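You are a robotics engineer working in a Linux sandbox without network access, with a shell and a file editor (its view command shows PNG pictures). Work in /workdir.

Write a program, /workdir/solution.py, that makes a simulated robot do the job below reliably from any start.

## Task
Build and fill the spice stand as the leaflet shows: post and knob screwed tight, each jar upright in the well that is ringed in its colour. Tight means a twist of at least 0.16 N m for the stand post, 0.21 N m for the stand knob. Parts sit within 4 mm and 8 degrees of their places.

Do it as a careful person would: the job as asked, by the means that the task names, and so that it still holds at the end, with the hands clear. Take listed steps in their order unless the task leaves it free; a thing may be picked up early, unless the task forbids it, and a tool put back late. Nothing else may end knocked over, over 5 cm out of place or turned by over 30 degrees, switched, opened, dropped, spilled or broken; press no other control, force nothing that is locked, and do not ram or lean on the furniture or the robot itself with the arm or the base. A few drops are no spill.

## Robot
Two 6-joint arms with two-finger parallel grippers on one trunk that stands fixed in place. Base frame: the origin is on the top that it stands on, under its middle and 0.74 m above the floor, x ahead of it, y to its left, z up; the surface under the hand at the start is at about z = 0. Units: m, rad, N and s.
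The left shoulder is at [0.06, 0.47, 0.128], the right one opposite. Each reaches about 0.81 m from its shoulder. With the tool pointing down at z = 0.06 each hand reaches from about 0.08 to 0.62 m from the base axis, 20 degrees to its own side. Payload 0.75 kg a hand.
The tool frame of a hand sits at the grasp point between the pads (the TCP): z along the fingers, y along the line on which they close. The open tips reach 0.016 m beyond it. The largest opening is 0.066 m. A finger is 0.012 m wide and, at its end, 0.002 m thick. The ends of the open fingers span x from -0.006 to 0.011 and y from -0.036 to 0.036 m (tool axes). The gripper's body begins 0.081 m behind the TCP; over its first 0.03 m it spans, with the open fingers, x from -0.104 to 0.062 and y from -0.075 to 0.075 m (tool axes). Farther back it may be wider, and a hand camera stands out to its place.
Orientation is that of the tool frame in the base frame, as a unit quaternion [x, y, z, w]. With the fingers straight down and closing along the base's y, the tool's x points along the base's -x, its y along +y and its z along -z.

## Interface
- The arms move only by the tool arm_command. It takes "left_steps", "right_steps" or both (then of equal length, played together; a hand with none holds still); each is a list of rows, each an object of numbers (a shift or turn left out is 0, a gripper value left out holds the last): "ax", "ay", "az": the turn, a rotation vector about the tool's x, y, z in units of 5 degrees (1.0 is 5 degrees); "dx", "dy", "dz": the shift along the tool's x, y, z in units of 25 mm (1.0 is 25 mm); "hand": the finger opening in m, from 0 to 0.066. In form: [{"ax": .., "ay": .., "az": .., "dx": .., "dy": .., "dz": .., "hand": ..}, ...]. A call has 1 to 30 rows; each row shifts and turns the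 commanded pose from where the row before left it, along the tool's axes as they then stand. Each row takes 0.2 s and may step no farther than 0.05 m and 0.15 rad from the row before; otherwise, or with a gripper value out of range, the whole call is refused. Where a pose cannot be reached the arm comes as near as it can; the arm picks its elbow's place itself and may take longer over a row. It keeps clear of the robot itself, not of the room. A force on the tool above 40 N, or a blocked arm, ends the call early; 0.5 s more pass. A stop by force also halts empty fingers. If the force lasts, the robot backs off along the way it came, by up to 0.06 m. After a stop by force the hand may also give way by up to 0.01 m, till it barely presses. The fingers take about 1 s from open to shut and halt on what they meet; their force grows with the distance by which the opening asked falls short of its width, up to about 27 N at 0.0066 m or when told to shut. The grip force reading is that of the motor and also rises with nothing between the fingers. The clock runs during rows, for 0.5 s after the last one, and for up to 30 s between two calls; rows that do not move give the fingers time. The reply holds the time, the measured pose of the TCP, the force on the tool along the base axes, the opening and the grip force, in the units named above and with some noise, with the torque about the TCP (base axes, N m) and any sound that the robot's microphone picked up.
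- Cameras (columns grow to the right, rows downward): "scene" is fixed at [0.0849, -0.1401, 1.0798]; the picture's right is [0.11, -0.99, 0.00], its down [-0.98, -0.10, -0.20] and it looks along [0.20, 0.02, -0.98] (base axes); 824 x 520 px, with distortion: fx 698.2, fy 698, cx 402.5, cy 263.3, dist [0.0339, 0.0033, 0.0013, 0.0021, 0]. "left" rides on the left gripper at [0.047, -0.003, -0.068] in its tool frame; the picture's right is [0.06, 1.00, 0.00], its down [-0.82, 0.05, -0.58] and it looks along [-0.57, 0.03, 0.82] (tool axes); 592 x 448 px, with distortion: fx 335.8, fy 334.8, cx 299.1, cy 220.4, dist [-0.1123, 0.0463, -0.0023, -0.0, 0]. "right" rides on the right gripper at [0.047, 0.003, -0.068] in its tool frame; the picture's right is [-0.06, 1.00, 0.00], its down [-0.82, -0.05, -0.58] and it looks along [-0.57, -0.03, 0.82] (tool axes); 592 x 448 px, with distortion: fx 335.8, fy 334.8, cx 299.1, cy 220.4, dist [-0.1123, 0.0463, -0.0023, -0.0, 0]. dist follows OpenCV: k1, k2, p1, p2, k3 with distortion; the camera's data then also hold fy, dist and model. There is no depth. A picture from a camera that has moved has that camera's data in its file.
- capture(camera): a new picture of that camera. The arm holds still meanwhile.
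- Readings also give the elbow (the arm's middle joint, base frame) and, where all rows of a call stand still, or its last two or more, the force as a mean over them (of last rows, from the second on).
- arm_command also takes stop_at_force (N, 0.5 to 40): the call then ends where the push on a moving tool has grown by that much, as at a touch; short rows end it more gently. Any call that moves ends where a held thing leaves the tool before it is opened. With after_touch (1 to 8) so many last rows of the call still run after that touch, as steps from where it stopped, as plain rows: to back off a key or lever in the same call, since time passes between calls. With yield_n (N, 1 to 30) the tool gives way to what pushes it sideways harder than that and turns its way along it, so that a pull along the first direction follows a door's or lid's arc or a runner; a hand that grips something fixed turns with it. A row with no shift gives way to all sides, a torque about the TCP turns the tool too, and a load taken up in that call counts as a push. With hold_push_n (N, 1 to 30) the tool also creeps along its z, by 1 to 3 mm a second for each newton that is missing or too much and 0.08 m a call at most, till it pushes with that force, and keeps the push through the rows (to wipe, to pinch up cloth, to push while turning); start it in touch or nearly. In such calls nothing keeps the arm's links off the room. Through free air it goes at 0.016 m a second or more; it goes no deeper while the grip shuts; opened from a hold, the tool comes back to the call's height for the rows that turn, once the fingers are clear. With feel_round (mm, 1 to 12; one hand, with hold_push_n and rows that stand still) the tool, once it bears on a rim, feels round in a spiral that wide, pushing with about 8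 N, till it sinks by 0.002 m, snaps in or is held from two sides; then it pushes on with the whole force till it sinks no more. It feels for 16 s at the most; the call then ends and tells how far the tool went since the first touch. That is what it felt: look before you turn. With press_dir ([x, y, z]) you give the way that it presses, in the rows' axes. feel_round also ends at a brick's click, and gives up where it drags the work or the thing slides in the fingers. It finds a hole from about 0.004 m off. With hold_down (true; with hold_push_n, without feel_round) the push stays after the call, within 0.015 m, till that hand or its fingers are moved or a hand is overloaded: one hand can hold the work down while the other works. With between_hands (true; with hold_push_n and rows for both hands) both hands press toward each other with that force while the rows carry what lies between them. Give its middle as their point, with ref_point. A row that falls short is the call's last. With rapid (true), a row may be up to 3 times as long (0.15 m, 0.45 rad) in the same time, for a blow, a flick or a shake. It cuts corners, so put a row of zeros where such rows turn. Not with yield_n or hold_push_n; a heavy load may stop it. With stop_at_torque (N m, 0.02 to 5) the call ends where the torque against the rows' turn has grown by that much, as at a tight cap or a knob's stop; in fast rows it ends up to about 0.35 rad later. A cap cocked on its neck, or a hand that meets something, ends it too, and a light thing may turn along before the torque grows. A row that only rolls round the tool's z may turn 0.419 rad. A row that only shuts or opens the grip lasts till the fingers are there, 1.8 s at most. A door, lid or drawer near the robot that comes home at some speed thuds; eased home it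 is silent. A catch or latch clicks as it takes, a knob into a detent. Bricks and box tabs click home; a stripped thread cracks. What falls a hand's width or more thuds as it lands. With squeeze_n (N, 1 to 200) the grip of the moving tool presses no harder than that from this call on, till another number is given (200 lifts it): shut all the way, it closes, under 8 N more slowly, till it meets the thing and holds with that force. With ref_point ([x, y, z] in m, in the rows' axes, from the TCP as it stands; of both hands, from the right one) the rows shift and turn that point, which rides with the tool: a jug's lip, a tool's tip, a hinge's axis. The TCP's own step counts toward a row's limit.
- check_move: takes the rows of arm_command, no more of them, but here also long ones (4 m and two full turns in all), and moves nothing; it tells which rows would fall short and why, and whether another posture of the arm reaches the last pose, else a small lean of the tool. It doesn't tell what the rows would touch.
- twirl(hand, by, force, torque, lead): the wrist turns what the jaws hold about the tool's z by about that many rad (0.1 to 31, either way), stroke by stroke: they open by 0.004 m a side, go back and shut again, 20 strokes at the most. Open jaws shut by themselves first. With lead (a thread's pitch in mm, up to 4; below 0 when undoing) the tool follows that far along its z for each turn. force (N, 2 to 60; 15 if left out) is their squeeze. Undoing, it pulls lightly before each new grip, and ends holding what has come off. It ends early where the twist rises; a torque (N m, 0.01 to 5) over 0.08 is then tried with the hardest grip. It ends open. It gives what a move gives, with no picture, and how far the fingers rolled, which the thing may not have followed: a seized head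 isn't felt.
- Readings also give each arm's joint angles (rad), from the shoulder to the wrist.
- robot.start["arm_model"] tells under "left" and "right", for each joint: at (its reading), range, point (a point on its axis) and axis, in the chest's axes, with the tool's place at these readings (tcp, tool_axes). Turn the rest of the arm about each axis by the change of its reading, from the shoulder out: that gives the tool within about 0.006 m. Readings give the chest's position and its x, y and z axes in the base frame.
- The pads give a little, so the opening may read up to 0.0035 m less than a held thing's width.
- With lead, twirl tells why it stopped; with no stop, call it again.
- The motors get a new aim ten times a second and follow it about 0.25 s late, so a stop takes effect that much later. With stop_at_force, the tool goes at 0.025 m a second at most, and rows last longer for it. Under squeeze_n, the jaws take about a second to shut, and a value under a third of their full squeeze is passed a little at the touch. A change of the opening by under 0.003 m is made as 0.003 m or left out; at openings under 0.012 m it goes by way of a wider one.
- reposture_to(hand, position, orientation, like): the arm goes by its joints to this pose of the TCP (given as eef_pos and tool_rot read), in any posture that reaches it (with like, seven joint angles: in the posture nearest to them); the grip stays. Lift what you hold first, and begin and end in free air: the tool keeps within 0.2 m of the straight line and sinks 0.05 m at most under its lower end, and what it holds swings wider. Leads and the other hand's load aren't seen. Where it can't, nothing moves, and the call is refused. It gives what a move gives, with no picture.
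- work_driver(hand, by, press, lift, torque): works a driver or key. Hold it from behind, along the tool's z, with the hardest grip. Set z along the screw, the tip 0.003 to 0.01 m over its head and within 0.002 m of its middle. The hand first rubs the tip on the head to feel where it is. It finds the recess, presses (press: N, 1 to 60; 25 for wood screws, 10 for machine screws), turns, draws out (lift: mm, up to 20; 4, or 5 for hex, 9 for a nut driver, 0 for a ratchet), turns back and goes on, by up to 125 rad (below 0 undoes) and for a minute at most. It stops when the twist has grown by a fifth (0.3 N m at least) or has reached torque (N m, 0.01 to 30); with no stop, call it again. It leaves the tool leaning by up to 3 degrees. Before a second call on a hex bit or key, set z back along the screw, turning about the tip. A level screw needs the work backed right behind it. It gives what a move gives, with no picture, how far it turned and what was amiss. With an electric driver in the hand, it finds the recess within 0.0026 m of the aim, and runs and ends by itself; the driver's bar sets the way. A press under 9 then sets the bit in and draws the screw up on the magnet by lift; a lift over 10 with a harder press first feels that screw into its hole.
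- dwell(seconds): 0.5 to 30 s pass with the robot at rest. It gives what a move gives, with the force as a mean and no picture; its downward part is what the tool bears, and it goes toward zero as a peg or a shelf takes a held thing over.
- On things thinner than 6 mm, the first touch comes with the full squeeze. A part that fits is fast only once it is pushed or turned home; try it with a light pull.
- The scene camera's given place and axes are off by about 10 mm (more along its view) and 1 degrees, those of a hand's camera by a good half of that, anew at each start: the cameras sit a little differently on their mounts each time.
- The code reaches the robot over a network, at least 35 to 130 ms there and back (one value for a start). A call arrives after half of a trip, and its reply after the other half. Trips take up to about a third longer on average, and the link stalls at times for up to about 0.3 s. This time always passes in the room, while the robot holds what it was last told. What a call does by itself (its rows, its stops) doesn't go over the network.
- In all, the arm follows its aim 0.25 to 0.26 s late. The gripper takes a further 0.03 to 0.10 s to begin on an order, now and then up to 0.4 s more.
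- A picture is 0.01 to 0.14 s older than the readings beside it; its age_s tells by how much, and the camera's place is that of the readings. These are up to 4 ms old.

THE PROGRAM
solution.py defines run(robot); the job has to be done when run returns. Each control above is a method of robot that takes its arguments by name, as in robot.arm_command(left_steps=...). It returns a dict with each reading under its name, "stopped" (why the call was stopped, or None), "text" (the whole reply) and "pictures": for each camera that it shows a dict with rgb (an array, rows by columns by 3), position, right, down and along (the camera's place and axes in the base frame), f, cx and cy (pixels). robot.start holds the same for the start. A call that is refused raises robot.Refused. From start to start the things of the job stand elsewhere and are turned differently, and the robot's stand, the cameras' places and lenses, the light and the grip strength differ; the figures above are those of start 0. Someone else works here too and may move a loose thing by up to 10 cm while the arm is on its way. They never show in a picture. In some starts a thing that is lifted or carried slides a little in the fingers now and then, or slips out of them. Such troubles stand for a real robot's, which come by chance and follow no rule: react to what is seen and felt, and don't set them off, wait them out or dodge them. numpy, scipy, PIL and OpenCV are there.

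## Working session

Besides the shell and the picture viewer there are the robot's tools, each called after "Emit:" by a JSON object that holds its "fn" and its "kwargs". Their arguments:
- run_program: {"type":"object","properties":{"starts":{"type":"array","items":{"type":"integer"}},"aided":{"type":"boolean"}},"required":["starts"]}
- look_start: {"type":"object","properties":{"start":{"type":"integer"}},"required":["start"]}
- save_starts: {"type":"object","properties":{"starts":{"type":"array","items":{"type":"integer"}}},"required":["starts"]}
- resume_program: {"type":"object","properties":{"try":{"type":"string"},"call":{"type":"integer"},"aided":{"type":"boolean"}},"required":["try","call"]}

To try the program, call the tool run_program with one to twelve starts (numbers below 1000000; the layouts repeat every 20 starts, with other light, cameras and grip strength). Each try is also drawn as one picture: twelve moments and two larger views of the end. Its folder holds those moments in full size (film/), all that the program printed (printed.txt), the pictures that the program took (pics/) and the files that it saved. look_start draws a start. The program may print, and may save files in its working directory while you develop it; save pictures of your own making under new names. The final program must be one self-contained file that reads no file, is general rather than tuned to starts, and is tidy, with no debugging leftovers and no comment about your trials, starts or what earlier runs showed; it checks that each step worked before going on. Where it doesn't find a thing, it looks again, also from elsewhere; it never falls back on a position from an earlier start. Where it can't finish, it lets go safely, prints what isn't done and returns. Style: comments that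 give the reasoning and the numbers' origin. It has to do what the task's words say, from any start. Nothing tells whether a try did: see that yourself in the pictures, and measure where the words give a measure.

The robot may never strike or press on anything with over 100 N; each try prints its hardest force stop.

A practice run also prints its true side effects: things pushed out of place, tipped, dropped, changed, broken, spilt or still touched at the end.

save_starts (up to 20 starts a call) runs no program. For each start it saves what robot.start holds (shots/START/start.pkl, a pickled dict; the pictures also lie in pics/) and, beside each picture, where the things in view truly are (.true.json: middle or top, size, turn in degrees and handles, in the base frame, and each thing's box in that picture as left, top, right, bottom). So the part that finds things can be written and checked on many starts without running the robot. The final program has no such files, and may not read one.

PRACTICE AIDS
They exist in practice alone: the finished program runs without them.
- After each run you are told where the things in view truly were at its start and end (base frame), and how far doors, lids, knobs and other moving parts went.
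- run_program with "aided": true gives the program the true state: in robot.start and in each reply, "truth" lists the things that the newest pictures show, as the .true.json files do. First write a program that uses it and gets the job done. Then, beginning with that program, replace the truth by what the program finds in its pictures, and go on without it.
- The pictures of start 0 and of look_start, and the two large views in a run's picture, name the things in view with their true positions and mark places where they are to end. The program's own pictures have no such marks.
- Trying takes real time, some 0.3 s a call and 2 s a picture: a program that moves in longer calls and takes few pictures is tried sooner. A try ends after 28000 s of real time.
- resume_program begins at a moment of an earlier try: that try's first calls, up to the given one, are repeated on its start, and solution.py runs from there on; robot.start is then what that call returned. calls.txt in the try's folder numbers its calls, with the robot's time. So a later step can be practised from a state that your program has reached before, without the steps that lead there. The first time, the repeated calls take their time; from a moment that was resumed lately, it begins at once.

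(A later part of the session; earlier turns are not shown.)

Emit:
{"fn": "run_program", "kwargs": {"starts": [0,4,7,16], "aided": true}}

```text
start 0: the program ran to its end; ended at 2490 s after 1029 calls; force stops 0; side effects: jar ginger is still touched; picture: runs/017_start0/film.png
truly, at the start (base frame, m): spice stand foot middle [0.332, -0.112, 0.022], turned -86.0 degrees; spice tier middle [0.34, -0.457, 0.014], turned -69.0 degrees; green oregano jar middle [0.322, 0.128, 0.042], turned -6.0 degrees; white sea salt jar middle [0.247, 0.2, 0.042], turned 1.0 degrees; red paprika jar middle [0.397, 0.056, 0.042], turned 8.0 degrees; blue thyme jar middle [0.322, 0.272, 0.042], turned 15.0 degrees; yellow mustard jar middle [0.397, 0.2, 0.042], turned -6.0 degrees; brown cumin jar middle [0.247, 0.056, 0.042], turned 1.0 degrees; orange cayenne jar middle [0.247, 0.272, 0.042], turned 8.0 degrees; purple sage jar middle [0.322, 0.056, 0.042], turned 15.0 degrees; black allspice jar middle [0.247, 0.128, 0.042], turned -6.0 degrees; teal parsley jar middle [0.397, 0.272, 0.042], turned 1.0 degrees; pink ginger jar middle [0.322, 0.2, 0.042], turned 8.0 degrees; stand post middle [0.404, -0.321, 0.074], turned -94.0 degrees; stand knob middle [0.294, -0.314, 0.023], turned -94.0 degrees; pale blue jar tray middle [0.322, 0.164, 0.006], turned -90.0 degrees
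truly, at the end (base frame, m): spice stand foot middle [0.333, -0.116, 0.022], turned -90.0 degrees; spice tier middle [0.333, -0.115, 0.143], turned -86.0 degrees; green oregano jar middle [0.332, -0.182, 0.048], turned -54.0 degrees; white sea salt jar middle [0.391, -0.149, 0.048], turned 74.0 degrees; red paprika jar middle [0.389, -0.083, 0.048], turned -126.0 degrees; blue thyme jar middle [0.333, -0.05, 0.048], turned -44.0 degrees; yellow mustard jar middle [0.276, -0.083, 0.048], turned -40.0 degrees; brown cumin jar middle [0.276, -0.149, 0.048], turned -41.0 degrees; orange cayenne jar middle [0.248, 0.272, 0.042], turned 8.0 degrees; purple sage jar middle [0.322, 0.056, 0.042], turned 15.0 degrees; black allspice jar middle [0.247, 0.128, 0.042], turned -6.0 degrees; teal parsley jar middle [0.398, 0.272, 0.042], turned 1.0 degrees; pink ginger jar middle [0.238, 0.473, 0.241], turned 119.0 degrees; stand post middle [0.333, -0.116, 0.098], turned -78.0 degrees; stand knob middle [0.333, -0.116, 0.172], turned 176.0 degrees; cream parts tray middle [0.343, -0.417, 0.01], turned -94.0 degrees

start 4: the program ran to its end; ended at 2745 s after 1124 calls; force stops 0; side effects: none; picture: runs/017_start4/film.png
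truly, at the start (base frame, m): spice stand foot middle [0.332, -0.062, 0.022], turned -86.0 degrees; spice tier middle [0.33, -0.396, 0.014], turned -63.0 degrees; green oregano jar middle [0.34, 0.226, 0.042], turned -4.0 degrees; white sea salt jar middle [0.262, 0.295, 0.042], turned 3.0 degrees; red paprika jar middle [0.418, 0.158, 0.042], turned 10.0 degrees; blue thyme jar middle [0.334, 0.37, 0.042], turned 17.0 degrees; yellow mustard jar middle [0.412, 0.302, 0.042], turned -4.0 degrees; brown cumin jar middle [0.268, 0.151, 0.042], turned 3.0 degrees; orange cayenne jar middle [0.259, 0.367, 0.042], turned 10.0 degrees; purple sage jar middle [0.343, 0.155, 0.042], turned 17.0 degrees; black allspice jar middle [0.265, 0.223, 0.042], turned -4.0 degrees; teal parsley jar middle [0.408, 0.374, 0.042], turned 3.0 degrees; pink ginger jar middle [0.337, 0.298, 0.042], turned 10.0 degrees; stand post middle [0.38, -0.254, 0.074], turned -88.0 degrees; stand knob middle [0.27, -0.258, 0.023], turned -88.0 degrees; cream parts tray middle [0.329, -0.356, 0.01], turned -88.0 degrees
truly, at the end (base frame, m): spice stand foot middle [0.331, -0.064, 0.022], turned -87.0 degrees; spice tier middle [0.331, -0.065, 0.143], turned -57.0 degrees; blue thyme jar middle [0.327, 0.0, 0.048], turned -41.0 degrees; yellow mustard jar middle [0.272, -0.036, 0.048], turned 176.0 degrees; brown cumin jar middle [0.275, -0.101, 0.048], turned -43.0 degrees; orange cayenne jar middle [0.38, -0.033, 0.176], turned -5.0 degrees; purple sage jar middle [0.316, -0.011, 0.176], turned -13.0 degrees; black allspice jar middle [0.275, -0.062, 0.176], turned -19.0 degrees; teal parsley jar middle [0.31, -0.119, 0.176], turned -26.0 degrees; pink ginger jar middle [0.376, -0.101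, 0.176], turned 10.0 degrees; stand knob middle [0.331, -0.064, 0.172], turned 88.0 degrees; cream parts tray middle [0.329, -0.356, 0.01], turned -88.0 degrees; pale blue jar tray middle [0.338, 0.262, 0.006], turned -88.0 degrees

start 7: the program ran to its end; ended at 1715 s after 568 calls; force stops 0; side effects: none; picture: runs/017_start7/film.png
truly, at the start (base frame, m): spice stand foot middle [0.332, -0.112, 0.022], turned -86.0 degrees; spice tier middle [0.338, -0.443, 0.014], turned -59.0 degrees; green oregano jar middle [0.334, 0.129, 0.042], turned -6.0 degrees; white sea salt jar middle [0.259, 0.201, 0.042], turned 1.0 degrees; red paprika jar middle [0.409, 0.057, 0.042], turned 8.0 degrees; blue thyme jar middle [0.334, 0.273, 0.042], turned 15.0 degrees; yellow mustard jar middle [0.409, 0.201, 0.042], turned -6.0 degrees; brown cumin jar middle [0.259, 0.057, 0.042], turned 1.0 degrees; orange cayenne jar middle [0.259, 0.273, 0.042], turned 8.0 degrees; purple sage jar middle [0.334, 0.057, 0.042], turned 15.0 degrees; black allspice jar middle [0.259, 0.129, 0.042], turned -6.0 degrees; teal parsley jar middle [0.409, 0.273, 0.042], turned 1.0 degrees; pink ginger jar middle [0.334, 0.201, 0.042], turned 8.0 degrees; stand post middle [0.377, -0.298, 0.074], turned -84.0 degrees; spice leaflet middle [0.603, -0.048, 0.133], turned -88.0 degrees; pale blue jar tray middle [0.334, 0.165, 0.006], turned -90.0 degrees
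truly, at the end (base frame, m): spice stand foot middle [0.332, -0.112, 0.022], turned -87.0 degrees; spice tier middle [0.333, -0.112, 0.143], turned -97.0 degrees; green oregano jar middle [0.336, -0.177, 0.048], turned -5.0 degrees; white sea salt jar middle [0.393, -0.141, 0.048], turned 76.0 degrees; red paprika jar middle [0.387, -0.075, 0.048], turned -67.0 degrees; blue thyme jar middle [0.328, -0.046, 0.048], turned -46.0 degrees; yellow mustard jar middle [0.273, -0.082, 0.048], turned -110.0 degrees; brown cumin jar middle [0.278, -0.147, 0.048], turned -44.0 degrees; orange cayenne jar middle [0.259, 0.273, 0.042], turned 8.0 degrees; purple sage jar middle [0.334, 0.057, 0.042], turned 15.0 degrees; black allspice jar middle [0.283, 0.033, 0.029], turned 11.0 degrees; teal parsley jar middle [0.409, 0.273, 0.042], turned 1.0 degrees; pink ginger jar middle [0.186, -0.025, 0.038], turned -22.0 degrees; stand post middle [0.332, -0.112, 0.098], turned -69.0 degrees; stand knob middle [0.332, -0.112, 0.172], turned -98.0 degrees; cream parts tray middle [0.334, -0.404, 0.01], turned -84.0 degrees

start 16: the program ran to its end; ended at 1737 s after 713 calls; force stops 0; side effects: none; picture: runs/017_start16/film.png
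truly, at the start (base frame, m): spice stand foot middle [0.332, -0.012, 0.022], turned -86.0 degrees; spice tier middle [0.354, -0.366, 0.014], turned -64.0 degrees; green oregano jar middle [0.337, 0.267, 0.042], turned -6.0 degrees; white sea salt jar middle [0.262, 0.339, 0.042], turned 1.0 degrees; red paprika jar middle [0.412, 0.196, 0.042], turned 8.0 degrees; blue thyme jar middle [0.336, 0.411, 0.042], turned 15.0 degrees; yellow mustard jar middle [0.412, 0.34, 0.042], turned -6.0 degrees; brown cumin jar middle [0.262, 0.195, 0.042], turned 1.0 degrees; orange cayenne jar middle [0.261, 0.411, 0.042], turned 8.0 degrees; purple sage jar middle [0.337, 0.195, 0.042], turned 15.0 degrees; black allspice jar middle [0.262, 0.267, 0.042], turned -6.0 degrees; teal parsley jar middle [0.411, 0.412, 0.042], turned 1.0 degrees; pink ginger jar middle [0.337, 0.339, 0.042], turned 8.0 degrees; stand post middle [0.407, -0.225, 0.074], turned -89.0 degrees; stand knob middle [0.297, -0.227, 0.023], turned -89.0 degrees; pale blue jar tray middle [0.337, 0.303, 0.006], turned -90.0 degrees
truly, at the end (base frame, m): spice stand foot middle [0.331, -0.019, 0.022], turned -89.0 degrees; spice tier middle [0.33, -0.019, 0.143], turned -90.0 degrees; red paprika jar middle [0.387, 0.014, 0.048], turned -80.0 degrees; blue thyme jar middle [0.33, 0.046, 0.048], turned -43.0 degrees; yellow mustard jar middle [0.274, 0.012, 0.048], turned -155.0 degrees; brown cumin jar middle [0.274, -0.053, 0.048], turned -32.0 degrees; orange cayenne jar middle [0.261, 0.411, 0.042], turned 8.0 degrees; purple sage jar middle [0.337, 0.195, 0.042], turned 15.0 degrees; black allspice jar middle [0.262, 0.267, 0.042], turned -6.0 degrees; teal parsley jar middle [0.411, 0.412,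 0.042], turned 1.0 degrees; pink ginger jar middle [0.337, 0.339, 0.042], turned 8.0 degrees; stand post middle [0.331, -0.019, 0.098], turned -61.0 degrees; stand knob middle [0.331, -0.019, 0.177], turned 60.0 degrees; cream parts tray middle [0.354, -0.326, 0.01], turned -89.0 degrees; pale blue jar tray middle [0.337, 0.303, 0.006], turned -90.0 degrees
```

```bash
cd /workdir; cat > lg.sh <<'E'
#!/bin/bash
# brief log
grep -v -E '^      |sight off' runs/$1/log.txt | sed -e 's/  */ /g' | grep -v -E '\] (pick|lower|inspect)' | cut -c1-${2:-210}
E
chmod +x lg.sh; ./lg.sh 017_start4
```

```text
[0 t0 cpu1] calibrate
 calib [9, 9] 1.8 err [ 6 -2 0] tilt 0.0/0 yaw -86.7/-86.0 [array([ 0.4, 0.2, -0.1, -2.3, -2.1, 1.9]), array([-0.1, 0.1, 0.1, -0.7, -1.2, 0.3])] 0.8
[53 t104 cpu14] install post
[97 t158 cpu15] tighten right post tilt0
 call 98 twirl t223 ['fingers rolled: 2.845', 'strokes: 5']
 call 108 twirl t305 ['fingers rolled: 8.43', 'strokes: 7']
 call 124 twirl t383 ['fingers rolled: 5.044', 'strokes: 6']
 call 128 twirl t452 ['fingers rolled: 6.458', 'strokes: 6']
 call 137 twirl t502 ['fingers rolled: 1.536', 'strokes: 4', 'stopped: the arm has no room for the strokes']
 call 166 twirl t560 ['fingers rolled: 0.576', 'strokes: 2', 'stopped: the twist at the wrist rose to the torque asked for']
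 SEATED post ([0.331, -0.064, 0.098], 0) ([0.331, -0.064, 0.022], -87.0)
[169 t562 cpu17] install green jar
[169 t562 cpu17] relay green jar 
[180 t582 cpu19] put_aside left [0.19 0. 0.002]
[189 t594 cpu20] install green jar
[189 t594 cpu20] relay green jar 
[199 t615 cpu21] put_aside right [0.24 0.04 0.002]
[206 t624 cpu21] install green jar
 SEATED green jar ([0.335, -0.129, 0.048], 0) ([0.331, -0.064, 0.022], -87.0)
[232 t657 cpu23] install brown jar
 call 246 arm_command t678 ["right hand out of reach, approached as far as the arm can: row 5 (row 5: the arm would meet the robot's body; short by 0.009 m and 0.0 rad)"]
Trouble: the right arm was stopped on its way: out of reach
[246 t678 cpu24] recover
[248 t680 cpu24] free_hand right
[248 t680 cpu24] put_aside right [0.275 0.148 0.004]
[256 t689 cpu24] install brown jar
 SEATED brown jar ([0.275, -0.1, 0.048], 0) ([0.331, -0.064, 0.022], -87.0)
[276 t715 cpu25] install white jar
[276 t715 cpu25] relay white jar 
[287 t734 cpu27] put_aside left [0.19 0. 0.002]
[295 t747 cpu28] install white jar
[295 t747 cpu28] relay white jar 
[305 t768 cpu29] put_aside right [0.24 0.04 0.002]
[312 t777 cpu30] install white jar
 SEATED white jar ([0.39, -0.092, 0.048], 0) ([0.331, -0.064, 0.022], -87.0)
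[343 t814 cpu32] install yellow jar
 SEATED yellow jar ([0.273, -0.035, 0.048], 0) ([0.331, -0.064, 0.022], -87.0)
[367 t855 cpu34] install red jar
 SEATED red jar ([0.385, -0.028, 0.048], 0) ([0.331, -0.064, 0.022], -87.0)
[388 t882 cpu35] install blue jar
 SEATED blue jar ([0.327, 0.001, 0.048], 0) ([0.331, -0.064, 0.022], -87.0)
[411 t915 cpu36] install tier
[411 t915 cpu36] relay tier 
Trouble: there is no way to bring the tier to its place
[413 t920 cpu36] recover
[415 t922 cpu36] install tier
[415 t922 cpu36] post_watcher right
 SEATED tier ([0.33, -0.064, 0.143], 0) ([0.331, -0.064, 0.022], -87.0)
[448 t966 cpu38] install knob
Trouble: the knob is not seen in the fingers
[479 t1011 cpu39] recover
[482 t1016 cpu39] free_hand right
[482 t1016 cpu39] put_aside right [ 0.275 -0.26 0.004]
[490 t1030 cpu39] install knob
Trouble: the knob doesn't go down into its place
[570 t1116 cpu43] recover
[573 t1120 cpu43] free_hand right
[573 t1120 cpu43] put_aside right [ 0.275 -0.258 0.004]
[581 t1135 cpu44] install knob
[608 t1171 cpu45] tighten right knob tilt0
 call 609 twirl t1213 ['stopped: the force on the tool changed by as much as was asked; the commanded pose is now the measured one', 'fingers rolled: 1.763', 'strokes: 3']
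 call 622 twirl t1312 ['fingers rolled: 5.777', 'strokes: 6']
 call 630 twirl t1363 ['stopped: the force on the tool changed by as much as was asked; the commanded pose is now the measured one', 'fingers rolled: 2.129', 'strokes: 3']
 call 661 twirl t1467 ['fingers rolled: 0.925', 'strokes: 4']
 call 671 twirl t1556 ['fingers rolled: 3.334', 'strokes: 5']
 call 680 twirl t1630 ['fingers rolled: 0.052', 'strokes: 3']
Trouble: the knob doesn't get tight
[690 t1654 cpu47] recover
[693 t1659 cpu47] install knob
[704 t1670 cpu47] tighten right knob tilt0
 call 705 twirl t1706 ['fingers rolled: 2.688', 'strokes: 5', 'stopped: the arm has no room for the strokes']
 call 717 twirl t1800 ['fingers rolled: 3.002', 'strokes: 5']
 call 730 twirl t1896 ['fingers rolled: 2.845', 'strokes: 5']
 call 745 twirl t1988 ['fingers rolled: 4.939', 'strokes: 4']
 call 749 arm_command t1991 ['right hand out of reach, approached as far as the arm can: row 5 (row 5: joint 6 at its end (1 is at the shoulder); short by 0.003 m and 0.035 rad)']
 call 750 arm_command t1992 ['right hand out of reach, approached as far as the arm can: row 1 (row 1: joint 6 at its end (1 is at the shoulder); short by 0.01 m and 0.052 rad)']
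 call 751 arm_command t1993 ['right hand out of reach, approached as far as the arm can: row 1 (row 1: joint 6 at its end (1 is at the shoulder); short by 0.01 m and 0.052 rad)']
 call 752 arm_command t1994 ['right hand out of reach, approached as far as the arm can: row 1 (row 1: joint 6 at its end (1 is at the shoulder); short by 0.012 m and 0.052 rad)']
 call 753 arm_command t1994 ['right hand out of reach, approached as far as the arm can: row 1 (row 1: joint 6 at its end (1 is at the shoulder); short by 0.01 m and 0.052 rad)']
 call 754 arm_command t1995 ['right hand out of reach, approached as far as the arm can: row 1 (row 1: joint 6 at its end (1 is at the shoulder); short by 0.01 m and 0.052 rad)']
 call 778 twirl t2082 ['fingers rolled: 3.91', 'strokes: 6', 'stopped: the arm has no room for the strokes']
 call 795 twirl t2163 ['fingers rolled: 0.052', 'strokes: 3']
Trouble: the knob doesn't get tight
[805 t2186 cpu50] recover
[808 t2192 cpu50] install knob
[822 t2208 cpu50] tighten right knob tilt0
 call 823 twirl t2279 ['fingers rolled: 4.922', 'strokes: 5']
 call 827 arm_command t2281 ['right hand out of reach, approached as far as the arm can: row 1 (row 1: joint 6 at its end (1 is at the shoulder); short by 0.015 m and 0.052 rad)']
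 call 828 arm_command t2282 ['right hand out of reach, approached as far as the arm can: row 1 (row 1: joint 6 at its end (1 is at the shoulder); short by 0.01 m and 0.052 rad)']
 call 829 arm_command t2283 ['right hand out of reach, approached as far as the arm can: row 1 (row 1: joint 6 at its end (1 is at the shoulder); short by 0.007 m and 0.035 rad)']
 call 830 arm_command t2284 ['right hand out of reach, approached as far as the arm can: row 1 (row 1: joint 6 at its end (1 is at the shoulder); short by 0.011 m and 0.052 rad)']
 call 831 arm_command t2285 ['right hand out of reach, approached as far as the arm can: row 1 (row 1: joint 6 at its end (1 is at the shoulder); short by 0.011 m and 0.052 rad)']
 call 832 arm_command t2286 ['right hand out of reach, approached as far as the arm can: row 1 (row 1: joint 6 at its end (1 is at the shoulder); short by 0.007 m and 0.035 rad)']
 call 856 twirl t2365 ['stopped: the force on the tool changed by as much as was asked; the commanded pose is now the measured one', 'fingers rolled: 2.618', 'strokes: 2']
 call 863 twirl t2398 ['fingers rolled: 1.082', 'strokes: 3', 'stopped: the twist at the wrist rose to the torque asked for']
 SEATED knob ([0.331, -0.064, 0.172], 0) ([0.331, -0.065, 0.143], -57.0)
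[866 t2401 cpu52] install teal jar
[866 t2401 cpu52] relay teal jar 
[878 t2422 cpu54] put_aside left [ 0.19 -0.04 0.002]
 call 881 arm_command t2430 ["left hand out of reach, approached as far as the arm can: row 11 (row 11: the arm would meet the robot's body; short by 0.019 m and 0.017 rad)"]
Trouble: the left arm was stopped on its way: out of reach
[881 t2430 cpu55] recover
[883 t2432 cpu55] free_hand left
[883 t2432 cpu55] put_aside left [0.415 0.371 0.005]
[893 t2446 cpu56] install teal jar
Trouble: the teal jar doesn't go down into its place
[976 t2533 cpu61] recover
[979 t2537 cpu61] free_hand left
[979 t2537 cpu61] put_aside left [0.413 0.372 0.005]
[987 t2551 cpu61] install teal jar
 SEATED teal jar ([0.31, -0.119, 0.176], 0) ([0.331, -0.065, 0.143], -57.0)
[1017 t2591 cpu63] install pink jar
 SEATED pink jar ([0.376, -0.101, 0.176], 0) ([0.331, -0.065, 0.143], -57.0)
[1039 t2626 cpu64] install black jar
 SEATED black jar ([0.275, -0.062, 0.176], 0) ([0.331, -0.065, 0.143], -57.0)
[1065 t2661 cpu66] install orange jar
 SEATED orange jar ([0.38, -0.034, 0.176], 0) ([0.331, -0.065, 0.143], -57.0)
[1098 t2707 cpu67] install purple jar
 SEATED purple jar ([0.316, -0.011, 0.176], 0) ([0.331, -0.065, 0.143], -57.0)
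The stand is built and filled.
END 1124 2744.8 308 68.04850609
```

View /workdir/runs/017_start4/film.png

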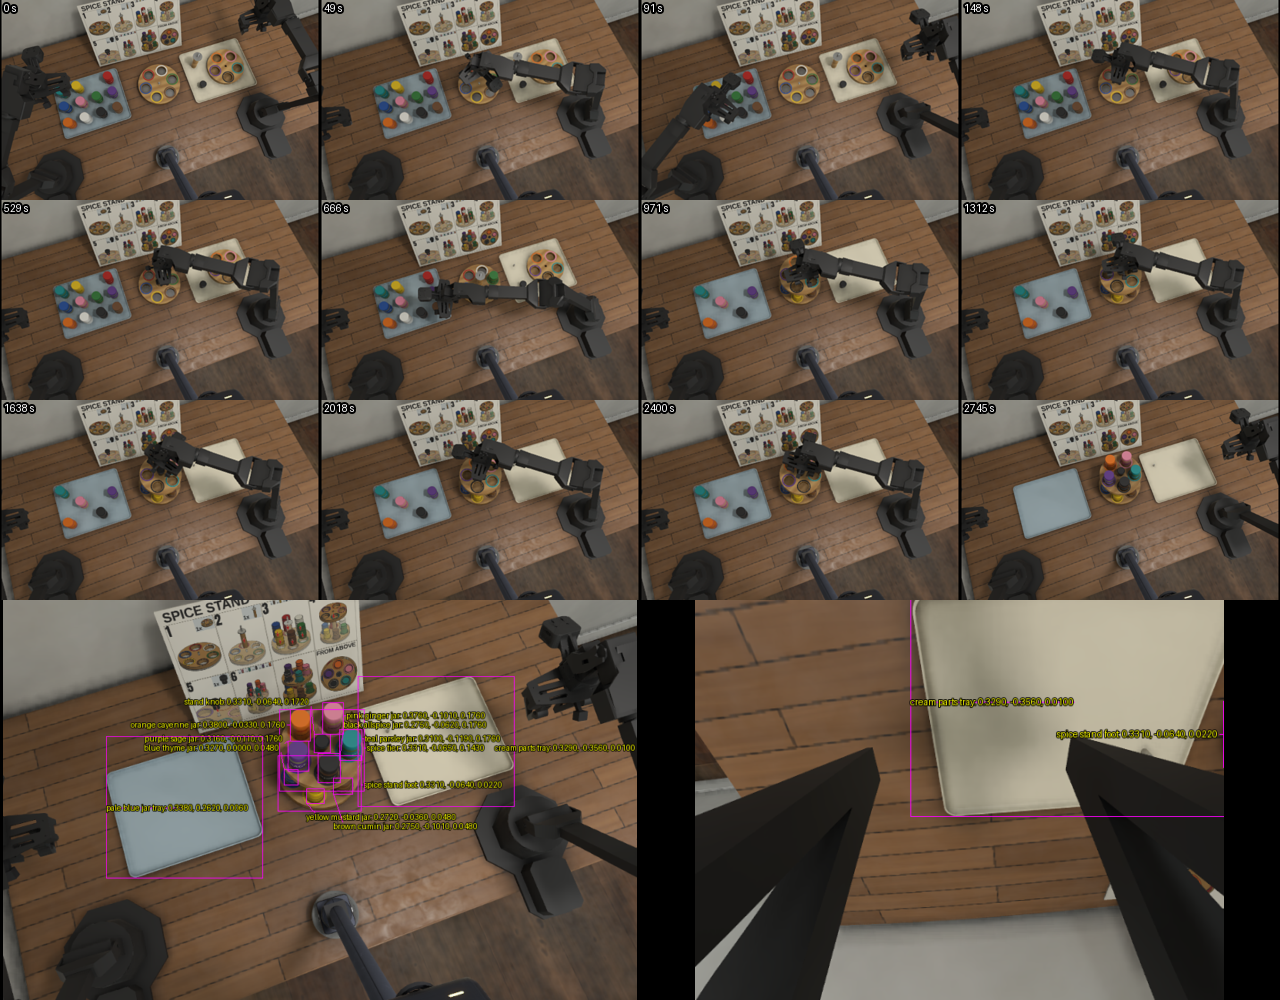

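```bash
cd /workdir && for s in 0 7 16; do echo == $s; ./lg.sh 017_start$s 150 | grep -v -E 'SEATED .* jar|recover|free_hand' | sed -e 's/approached as far as the arm can//; s/; the commanded pose is now the measured one//' | uniq -f3; done
```

```text
== 0
[0 t0 cpu0] calibrate
 calib [9, 9] 1.2 err [-1 -3 0] tilt 0.0/0 yaw -87.3/-86.0 [array([-0.7, -0.1, 0.1, -0.1, -1.7, -1. ]), array([-1.6, 0.3, 0.1, 2.1, 2.2, -1.5])] 0.9
[52 t107 cpu13] install post
[79 t142 cpu15] tighten right post tilt0
 call 80 twirl t205 ['fingers rolled: 5.027', 'strokes: 8']
 call 87 twirl t278 ['fingers rolled: 1.78', 'strokes: 3']
 call 95 twirl t316 ['fingers rolled: 0.663', 'strokes: 3', 'stopped: the arm has no room for the strokes']
 call 104 twirl t395 ['fingers rolled: 3.176', 'strokes: 4']
 call 113 twirl t473 ['fingers rolled: 3.159', 'strokes: 4']
 call 120 twirl t553 ['fingers rolled: 6.283', 'strokes: 4']
Trouble: the post doesn't get tight
[131 t565 cpu17] install post
[141 t575 cpu17] tighten right post tilt0
 call 142 twirl t642 ['fingers rolled: 3.316', 'strokes: 7']
 call 152 twirl t725 ['fingers rolled: 1.676', 'strokes: 4', 'stopped: the twist at the wrist rose to the torque asked for']
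 SEATED post ([0.334, -0.114, 0.098], 0) ([0.334, -0.114, 0.022], -90.0)
[155 t728 cpu18] install green jar
[188 t775 cpu21] install white jar
[214 t813 cpu25] install brown jar
[238 t844 cpu27] install red jar
[266 t883 cpu28] install yellow jar
[266 t883 cpu29] relay yellow jar 
[279 t911 cpu33] put_aside left [ 0.19 -0.03 0.002]
[287 t921 cpu34] install yellow jar
[343 t983 cpu35] install blue jar
[367 t1018 cpu36] install tier
[367 t1018 cpu36] relay tier 
Trouble: there is no way to bring the tier to its place
[371 t1027 cpu36] install tier
[371 t1027 cpu36] post_watcher right
 call 382 arm_command t1045 ['stopped in row 4 (right hand): the held thing left the tool']
Trouble: the right arm was stopped on its way: stopped in row 4 (right hand): the held thing left the tool
[398 t1070 cpu37] find tier
[401 t1072 cpu38] install tier
[401 t1072 cpu38] post_watcher right
 call 422 arm_command t1104 ["stopped in row 6 (right hand): the force on the tool changed by as much as was asked; the commanded pose now lies on the
 call 461 arm_command t1143 ["stopped in row 6 (right hand): the force on the tool changed by as much as was asked; the commanded pose now lies on the
Trouble: the tier doesn't go down into its place
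[468 t1154 cpu41] put_aside right [ 0.323 -0.452 0.024]
[478 t1168 cpu42] install tier
[478 t1168 cpu42] post_watcher right
 call 490 arm_command t1188 ['stopped in row 4 (right hand): the held thing left the tool']
Trouble: the right arm was stopped on its way: stopped in row 4 (right hand): the held thing left the tool
[506 t1213 cpu43] find tier
[509 t1215 cpu43] install tier
[509 t1215 cpu43] post_watcher right
 SEATED tier ([0.334, -0.114, 0.143], 0) ([0.334, -0.114, 0.022], -90.0)
[535 t1251 cpu44] install knob
Trouble: the knob is not seen in the fingers
[562 t1291 cpu46] put_aside right [ 0.29 -0.316 0.004]
[570 t1302 cpu46] install knob
Trouble: the knob is not seen in the fingers
[595 t1334 cpu47] put_aside right [ 0.292 -0.314 0.004]
[604 t1347 cpu48] install knob
Trouble: the knob is not seen in the fingers
[651 t1400 cpu50] put_aside right [ 0.294 -0.315 0.004]
[659 t1412 cpu50] install knob
Trouble: the knob is not seen in the fingers
[702 t1464 cpu52] put_aside right [ 0.295 -0.316 0.004]
[710 t1475 cpu52] install knob
[745 t1511 cpu54] tighten right knob tilt0
 call 746 twirl t1578 ['fingers rolled: 8.447', 'strokes: 8']
 call 755 twirl t1657 ['fingers rolled: 5.777', 'strokes: 4']
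 call 769 twirl t1758 ['fingers rolled: 5.794', 'strokes: 5']
 call 780 twirl t1826 ['fingers rolled: 4.957', 'strokes: 6', 'stopped: the arm has no room for the strokes']
 call 789 twirl t1903 ['fingers rolled: 0.716', 'strokes: 3']
 call 798 twirl t1999 ['fingers rolled: 5.794', 'strokes: 5']
Trouble: the knob doesn't get tight
[807 t2008 cpu56] install knob
[814 t2016 cpu56] tighten right knob tilt0
 call 815 twirl t2046 ['fingers rolled: 1.239', 'strokes: 3', 'stopped: the arm has no room for the strokes']
 call 819 twirl t2119 ['fingers rolled: 6.562', 'strokes: 8', 'stopped: the twist at the wrist rose to the torque asked for']
 SEATED knob ([0.333, -0.116, 0.172], 0) ([0.333, -0.115, 0.143], -86.0)
[822 t2122 cpu56] install pink jar
[822 t2122 cpu56] relay pink jar 
[836 t2145 cpu58] put_aside left [0.23 0.04 0.002]
[847 t2160 cpu58] install pink jar
[847 t2160 cpu59] relay pink jar 
[859 t2183 cpu60] put_aside left [ 0.19 -0.08 0.002]
 call 860 arm_command t2185 ["left hand out of reach, : row 10 (row 10: the arm would meet the robot's body; short by 
Trouble: the left arm was stopped on its way: out of reach
[862 t2188 cpu61] put_aside left [0.233 0.039 0.004]
[870 t2198 cpu61] install pink jar
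[870 t2198 cpu61] relay pink jar 
[880 t2220 cpu63] put_aside left [ 0.19 -0.08 0.002]
 call 881 arm_command t2222 ["left hand out of reach, : row 10 (row 10: the arm would meet the robot's body; short by 
Trouble: the left arm was stopped on its way: out of reach
[883 t2225 cpu63] put_aside left [0.233 0.039 0.005]
[891 t2236 cpu63] install pink jar
[891 t2236 cpu63] relay pink jar 
[901 t2257 cpu65] put_aside left [ 0.19 -0.08 0.002]
 call 902 arm_command t2259 ["left hand out of reach, : row 10 (row 10: the arm would meet the robot's body; short by 
Trouble: the left arm was stopped on its way: out of reach
[904 t2262 cpu65] put_aside left [0.235 0.039 0.005]
[912 t2273 cpu65] install pink jar
[912 t2273 cpu65] relay pink jar 
[922 t2294 cpu67] put_aside left [ 0.19 -0.08 0.002]
 call 923 arm_command t2297 ["left hand out of reach, : row 9 (row 9: the arm would meet the robot's body; short by 0.
Trouble: the left arm was stopped on its way: out of reach
[925 t2299 cpu67] put_aside left [0.236 0.039 0.005]
[933 t2309 cpu67] install pink jar
[933 t2309 cpu67] relay pink jar 
Trouble: not where expected: pink jar
[949 t2343 cpu70] find pink jar
[953 t2353 cpu71] install pink jar
[953 t2353 cpu71] relay pink jar 
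[963 t2373 cpu73] put_aside left [0.23 0.04 0.002]
[971 t2383 cpu74] install pink jar
[971 t2383 cpu74] relay pink jar 
[983 t2406 cpu75] put_aside left [ 0.19 -0.08 0.002]
 call 984 arm_command t2408 ["left hand out of reach, : row 10 (row 10: the arm would meet the robot's body; short by 
Trouble: the left arm was stopped on its way: out of reach
[986 t2411 cpu75] put_aside left [0.231 0.039 0.005]
[994 t2422 cpu76] install pink jar
[994 t2422 cpu76] relay pink jar 
[1004 t2443 cpu78] put_aside left [ 0.19 -0.08 0.002]
 call 1005 arm_command t2446 ["left hand out of reach, : row 11 (row 11: the arm would meet the robot's body; short by
Trouble: the left arm was stopped on its way: out of reach
[1007 t2448 cpu78] put_aside left [0.232 0.038 0.005]
[1015 t2458 cpu78] install pink jar
[1015 t2458 cpu78] relay pink jar 
[1025 t2480 cpu80] put_aside left [ 0.19 -0.08 0.002]
 call 1026 arm_command t2482 ["left hand out of reach, : row 9 (row 9: the arm would meet the robot's body; short by 0
Trouble: the left arm was stopped on its way: out of reach
Not in place: black jar, orange jar, pink jar, purple jar, teal jar
END 1029 2490.3 306 80.364351861
== 7
[0 t0 cpu0] calibrate
 calib [9, 9] 1.0 err [ 1 -3 0] tilt 0.0/0 yaw -87.5/-86.0 [array([-1.2, 0.2, -0. , 0.9, -3. , -2.6]), array([-1.7, 0.1, 0.1, 2. , 1.4, -1.2])] 0.9
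[59 t120 cpu15] find tier
[64 t123 cpu15] install post
[81 t143 cpu17] tighten right post tilt0
 call 82 twirl t217 ['fingers rolled: 5.48', 'strokes: 5']
 call 90 twirl t287 ['fingers rolled: 5.864', 'strokes: 7']
 call 94 twirl t370 ['fingers rolled: 10.978', 'strokes: 5']
 call 102 twirl t429 ['fingers rolled: 2.827', 'strokes: 5', 'stopped: the twist at the wrist rose to the torque asked for']
 SEATED post ([0.332, -0.112, 0.098], 0) ([0.332, -0.112, 0.022], -86.0)
[105 t431 cpu17] install green jar
[128 t464 cpu20] install brown jar
[150 t494 cpu22] install white jar
[177 t530 cpu24] install yellow jar
[225 t587 cpu26] install red jar
[258 t622 cpu27] install blue jar
[279 t652 cpu28] install tier
[279 t652 cpu28] relay tier 
Trouble: there is no way to bring the tier to its place
[283 t660 cpu28] install tier
[283 t660 cpu28] post_watcher right
 SEATED tier ([0.332, -0.112, 0.143], 0) ([0.332, -0.112, 0.022], -86.0)
[306 t692 cpu29] install knob
Trouble: the knob is not seen in the fingers
[328 t726 cpu30] put_aside right [ 0.266 -0.312 0.004]
[336 t739 cpu30] install knob
[367 t772 cpu32] tighten right knob tilt0
 call 368 twirl t844 ['fingers rolled: 4.363', 'strokes: 5']
 call 376 twirl t907 ['fingers rolled: 5.236', 'strokes: 6', 'stopped: the arm has no room for the strokes']
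 call 383 twirl t986 ['fingers rolled: 1.71', 'strokes: 4']
 call 391 twirl t1067 ['fingers rolled: 3.368', 'strokes: 4']
 call 399 twirl t1140 ['fingers rolled: 1.082', 'strokes: 3']
 call 403 arm_command t1143 ['right hand out of reach, : row 1 (row 1: joint 6 at its end (1 is at the shoulder); shor
 call 409 twirl t1257 ['fingers rolled: 4.59', 'strokes: 6']
Trouble: the knob doesn't get tight
[419 t1268 cpu34] install knob
[428 t1276 cpu35] tighten right knob tilt0
 call 429 twirl t1350 ['fingers rolled: 5.76', 'strokes: 5']
 call 439 twirl t1443 ['fingers rolled: 5.62', 'strokes: 5']
 call 449 twirl t1513 ['fingers rolled: 5.777', 'strokes: 6', 'stopped: the twist at the wrist rose to the torque asked for']
 SEATED knob ([0.332, -0.112, 0.172], 0) ([0.333, -0.112, 0.143], -97.0)
[452 t1516 cpu35] install pink jar
[452 t1516 cpu35] relay pink jar 
Trouble: not where expected: black jar
[469 t1547 cpu38] find black jar
[478 t1575 cpu41] install pink jar
[478 t1575 cpu41] relay pink jar 
[490 t1595 cpu43] put_aside left [ 0.19 -0.02 0.002]
[498 t1606 cpu43] install pink jar
[498 t1606 cpu43] relay pink jar 
[510 t1630 cpu45] put_aside left [0.25 0.11 0.002]
[518 t1639 cpu45] install pink jar
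[518 t1639 cpu46] relay pink jar 
[531 t1661 cpu47] put_aside left [ 0.19 -0.02 0.002]
[539 t1671 cpu48] install pink jar
[539 t1671 cpu48] relay pink jar 
 call 545 arm_command t1687 ["right hand out of reach, : row 1 (row 1: the arm would meet the robot's body; short by 0
Trouble: the right arm was stopped on its way: out of reach
[547 t1689 cpu50] install pink jar
 call 549 arm_command t1691 ["right hand out of reach, : row 1 (row 1: the arm would meet the robot's body; short by 0
Trouble: the right arm was stopped on its way: out of reach
[551 t1694 cpu51] install pink jar
 call 553 arm_command t1696 ["right hand out of reach, : row 1 (row 1: the arm would meet the robot's body; short by 0
Trouble: the right arm was stopped on its way: out of reach
[555 t1698 cpu51] install pink jar
 call 557 arm_command t1700 ["right hand out of reach, : row 1 (row 1: the arm would meet the robot's body; short by 0
Trouble: the right arm was stopped on its way: out of reach
[559 t1702 cpu51] install pink jar
 call 561 arm_command t1704 ["right hand out of reach, : row 1 (row 1: the arm would meet the robot's body; short by 0
Trouble: the right arm was stopped on its way: out of reach
[563 t1706 cpu51] install pink jar
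 call 565 arm_command t1708 ["right hand out of reach, : row 1 (row 1: the arm would meet the robot's body; short by 0
Trouble: the right arm was stopped on its way: out of reach
Not in place: black jar, orange jar, pink jar, purple jar, teal jar
END 568 1714.8 183 51.468115818
== 16
[0 t0 cpu0] calibrate
 calib [9, 9] 1.3 err [2 2 0] tilt 0.0/0 yaw -85.8/-86.0 [array([0.5, 0.2, 0. , 0. , 0.6, 1.7]), array([ 0.8, 0.2, 0. , -0.5, -1.9, 0.2])] 0.7
[55 t116 cpu13] install post
[90 t161 cpu15] tighten right post tilt0
 call 91 twirl t196 ['fingers rolled: 2.67', 'strokes: 5', 'stopped: the arm has no room for the strokes']
 call 104 twirl t289 ['fingers rolled: 2.845', 'strokes: 5']
 call 121 twirl t378 ['fingers rolled: 2.653', 'strokes: 3', 'stopped: the grip shut on nothing']
 call 129 twirl t443 ['fingers rolled: 0.052', 'strokes: 3', 'stopped: the arm has no room for the strokes']
 call 145 twirl t509 ['fingers rolled: 2.67', 'strokes: 5', 'stopped: the arm has no room for the strokes']
 call 155 twirl t568 ['fingers rolled: 2.67', 'strokes: 5', 'stopped: the arm has no room for the strokes']
Trouble: the post doesn't get tight
[168 t596 cpu17] install post
[178 t606 cpu18] tighten right post tilt0
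 call 179 twirl t675 ['fingers rolled: 2.653', 'strokes: 4', 'stopped: the grip shut on nothing']
 call 190 twirl t761 ['fingers rolled: 6.685', 'strokes: 8']
 call 203 twirl t806 ['fingers rolled: 1.763', 'strokes: 3', 'stopped: the twist at the wrist rose to the torque asked for']
 SEATED post ([0.333, -0.019, 0.098], 0) ([0.333, -0.019, 0.022], -90.0)
[206 t809 cpu18] install green jar
[206 t809 cpu18] relay green jar 
[217 t830 cpu20] put_aside left [0.19 0. 0.002]
[226 t842 cpu20] install green jar
[226 t842 cpu20] relay green jar 
[236 t864 cpu22] put_aside left [ 0.19 -0.06 0.002]
 call 237 arm_command t866 ["left hand out of reach, : row 5 (row 5: the arm would meet the robot's body; short by 0.0
Trouble: the left arm was stopped on its way: out of reach
[239 t868 cpu22] put_aside left [0.191 0.001 0. ]
[247 t878 cpu22] install green jar
[247 t878 cpu22] relay green jar 
[258 t902 cpu24] put_aside left [ 0.19 -0.06 0.002]
 call 259 arm_command t903 ["left hand out of reach, : row 5 (row 5: the arm would meet the robot's body; short by 0.0
Trouble: the left arm was stopped on its way: out of reach
[261 t906 cpu24] put_aside left [ 0.192 -0.001 0. ]
[269 t916 cpu24] install green jar
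[269 t916 cpu24] relay green jar 
[280 t938 cpu26] put_aside right [0.19 0.05 0.002]
[287 t947 cpu26] install green jar
[308 t970 cpu27] install brown jar
 call 319 arm_command t989 ["right hand out of reach, : row 9 (row 9: the arm would meet the robot's body; short by 0.
Trouble: the right arm was stopped on its way: out of reach
[321 t991 cpu28] put_aside right [0.261 0.195 0.004]
[331 t1004 cpu28] install brown jar
[353 t1032 cpu29] install white jar
[353 t1032 cpu29] relay white jar 
[364 t1051 cpu31] put_aside left [0.19 0. 0.002]
[373 t1065 cpu32] install white jar
[373 t1065 cpu32] relay white jar 
[383 t1087 cpu33] put_aside right [0.19 0.06 0.002]
[390 t1096 cpu34] install white jar
[454 t1159 cpu38] install yellow jar
[476 t1198 cpu39] install red jar
[496 t1223 cpu40] install blue jar
[519 t1259 cpu42] install tier
[519 t1259 cpu42] relay tier 
Trouble: there is no way to bring the tier to its place
[523 t1266 cpu42] install tier
[523 t1266 cpu42] post_watcher right
 SEATED tier ([0.332, -0.019, 0.143], 0) ([0.333, -0.019, 0.022], -90.0)
[583 t1339 cpu45] install knob
Trouble: the knob is not seen in the fingers
[615 t1384 cpu46] put_aside right [ 0.301 -0.225 0.004]
[624 t1399 cpu47] install knob
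[651 t1432 cpu49] tighten right knob tilt0
 call 652 twirl t1487 ['stopped: the force on the tool changed by as much as was asked', 'fingers rolled: 
 call 660 twirl t1556 ['fingers rolled: 4.677', 'strokes: 7']
 call 670 twirl t1599 ['fingers rolled: 0.052', 'strokes: 3', 'stopped: the arm has no room for the strokes']
 call 674 arm_command t1602 ['right hand out of reach, : row 1 (row 1: joint 6 at its end (1 is at the shoulder); shor
 call 682 twirl t1694 ['fingers rolled: 2.845', 'strokes: 5']
Trouble: not where expected: knob
[698 t1716 cpu50] install knob
Trouble: there is no way to bring the knob to its place
[700 t1719 cpu50] install knob
Trouble: there is no way to bring the knob to its place
[702 t1721 cpu50] install knob
Trouble: there is no way to bring the knob to its place
[704 t1723 cpu50] install knob
Trouble: there is no way to bring the knob to its place
[706 t1725 cpu50] install knob
Trouble: there is no way to bring the knob to its place
[708 t1728 cpu50] install knob
Trouble: there is no way to bring the knob to its place
[710 t1730 cpu50] install knob
Trouble: there is no way to bring the knob to its place
[712 t1732 cpu50] install knob
Trouble: there is no way to bring the knob to its place
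Not in place: black jar, knob, orange jar, pink jar, purple jar, teal jar
END 713 1737.3 203 49.996492056
```

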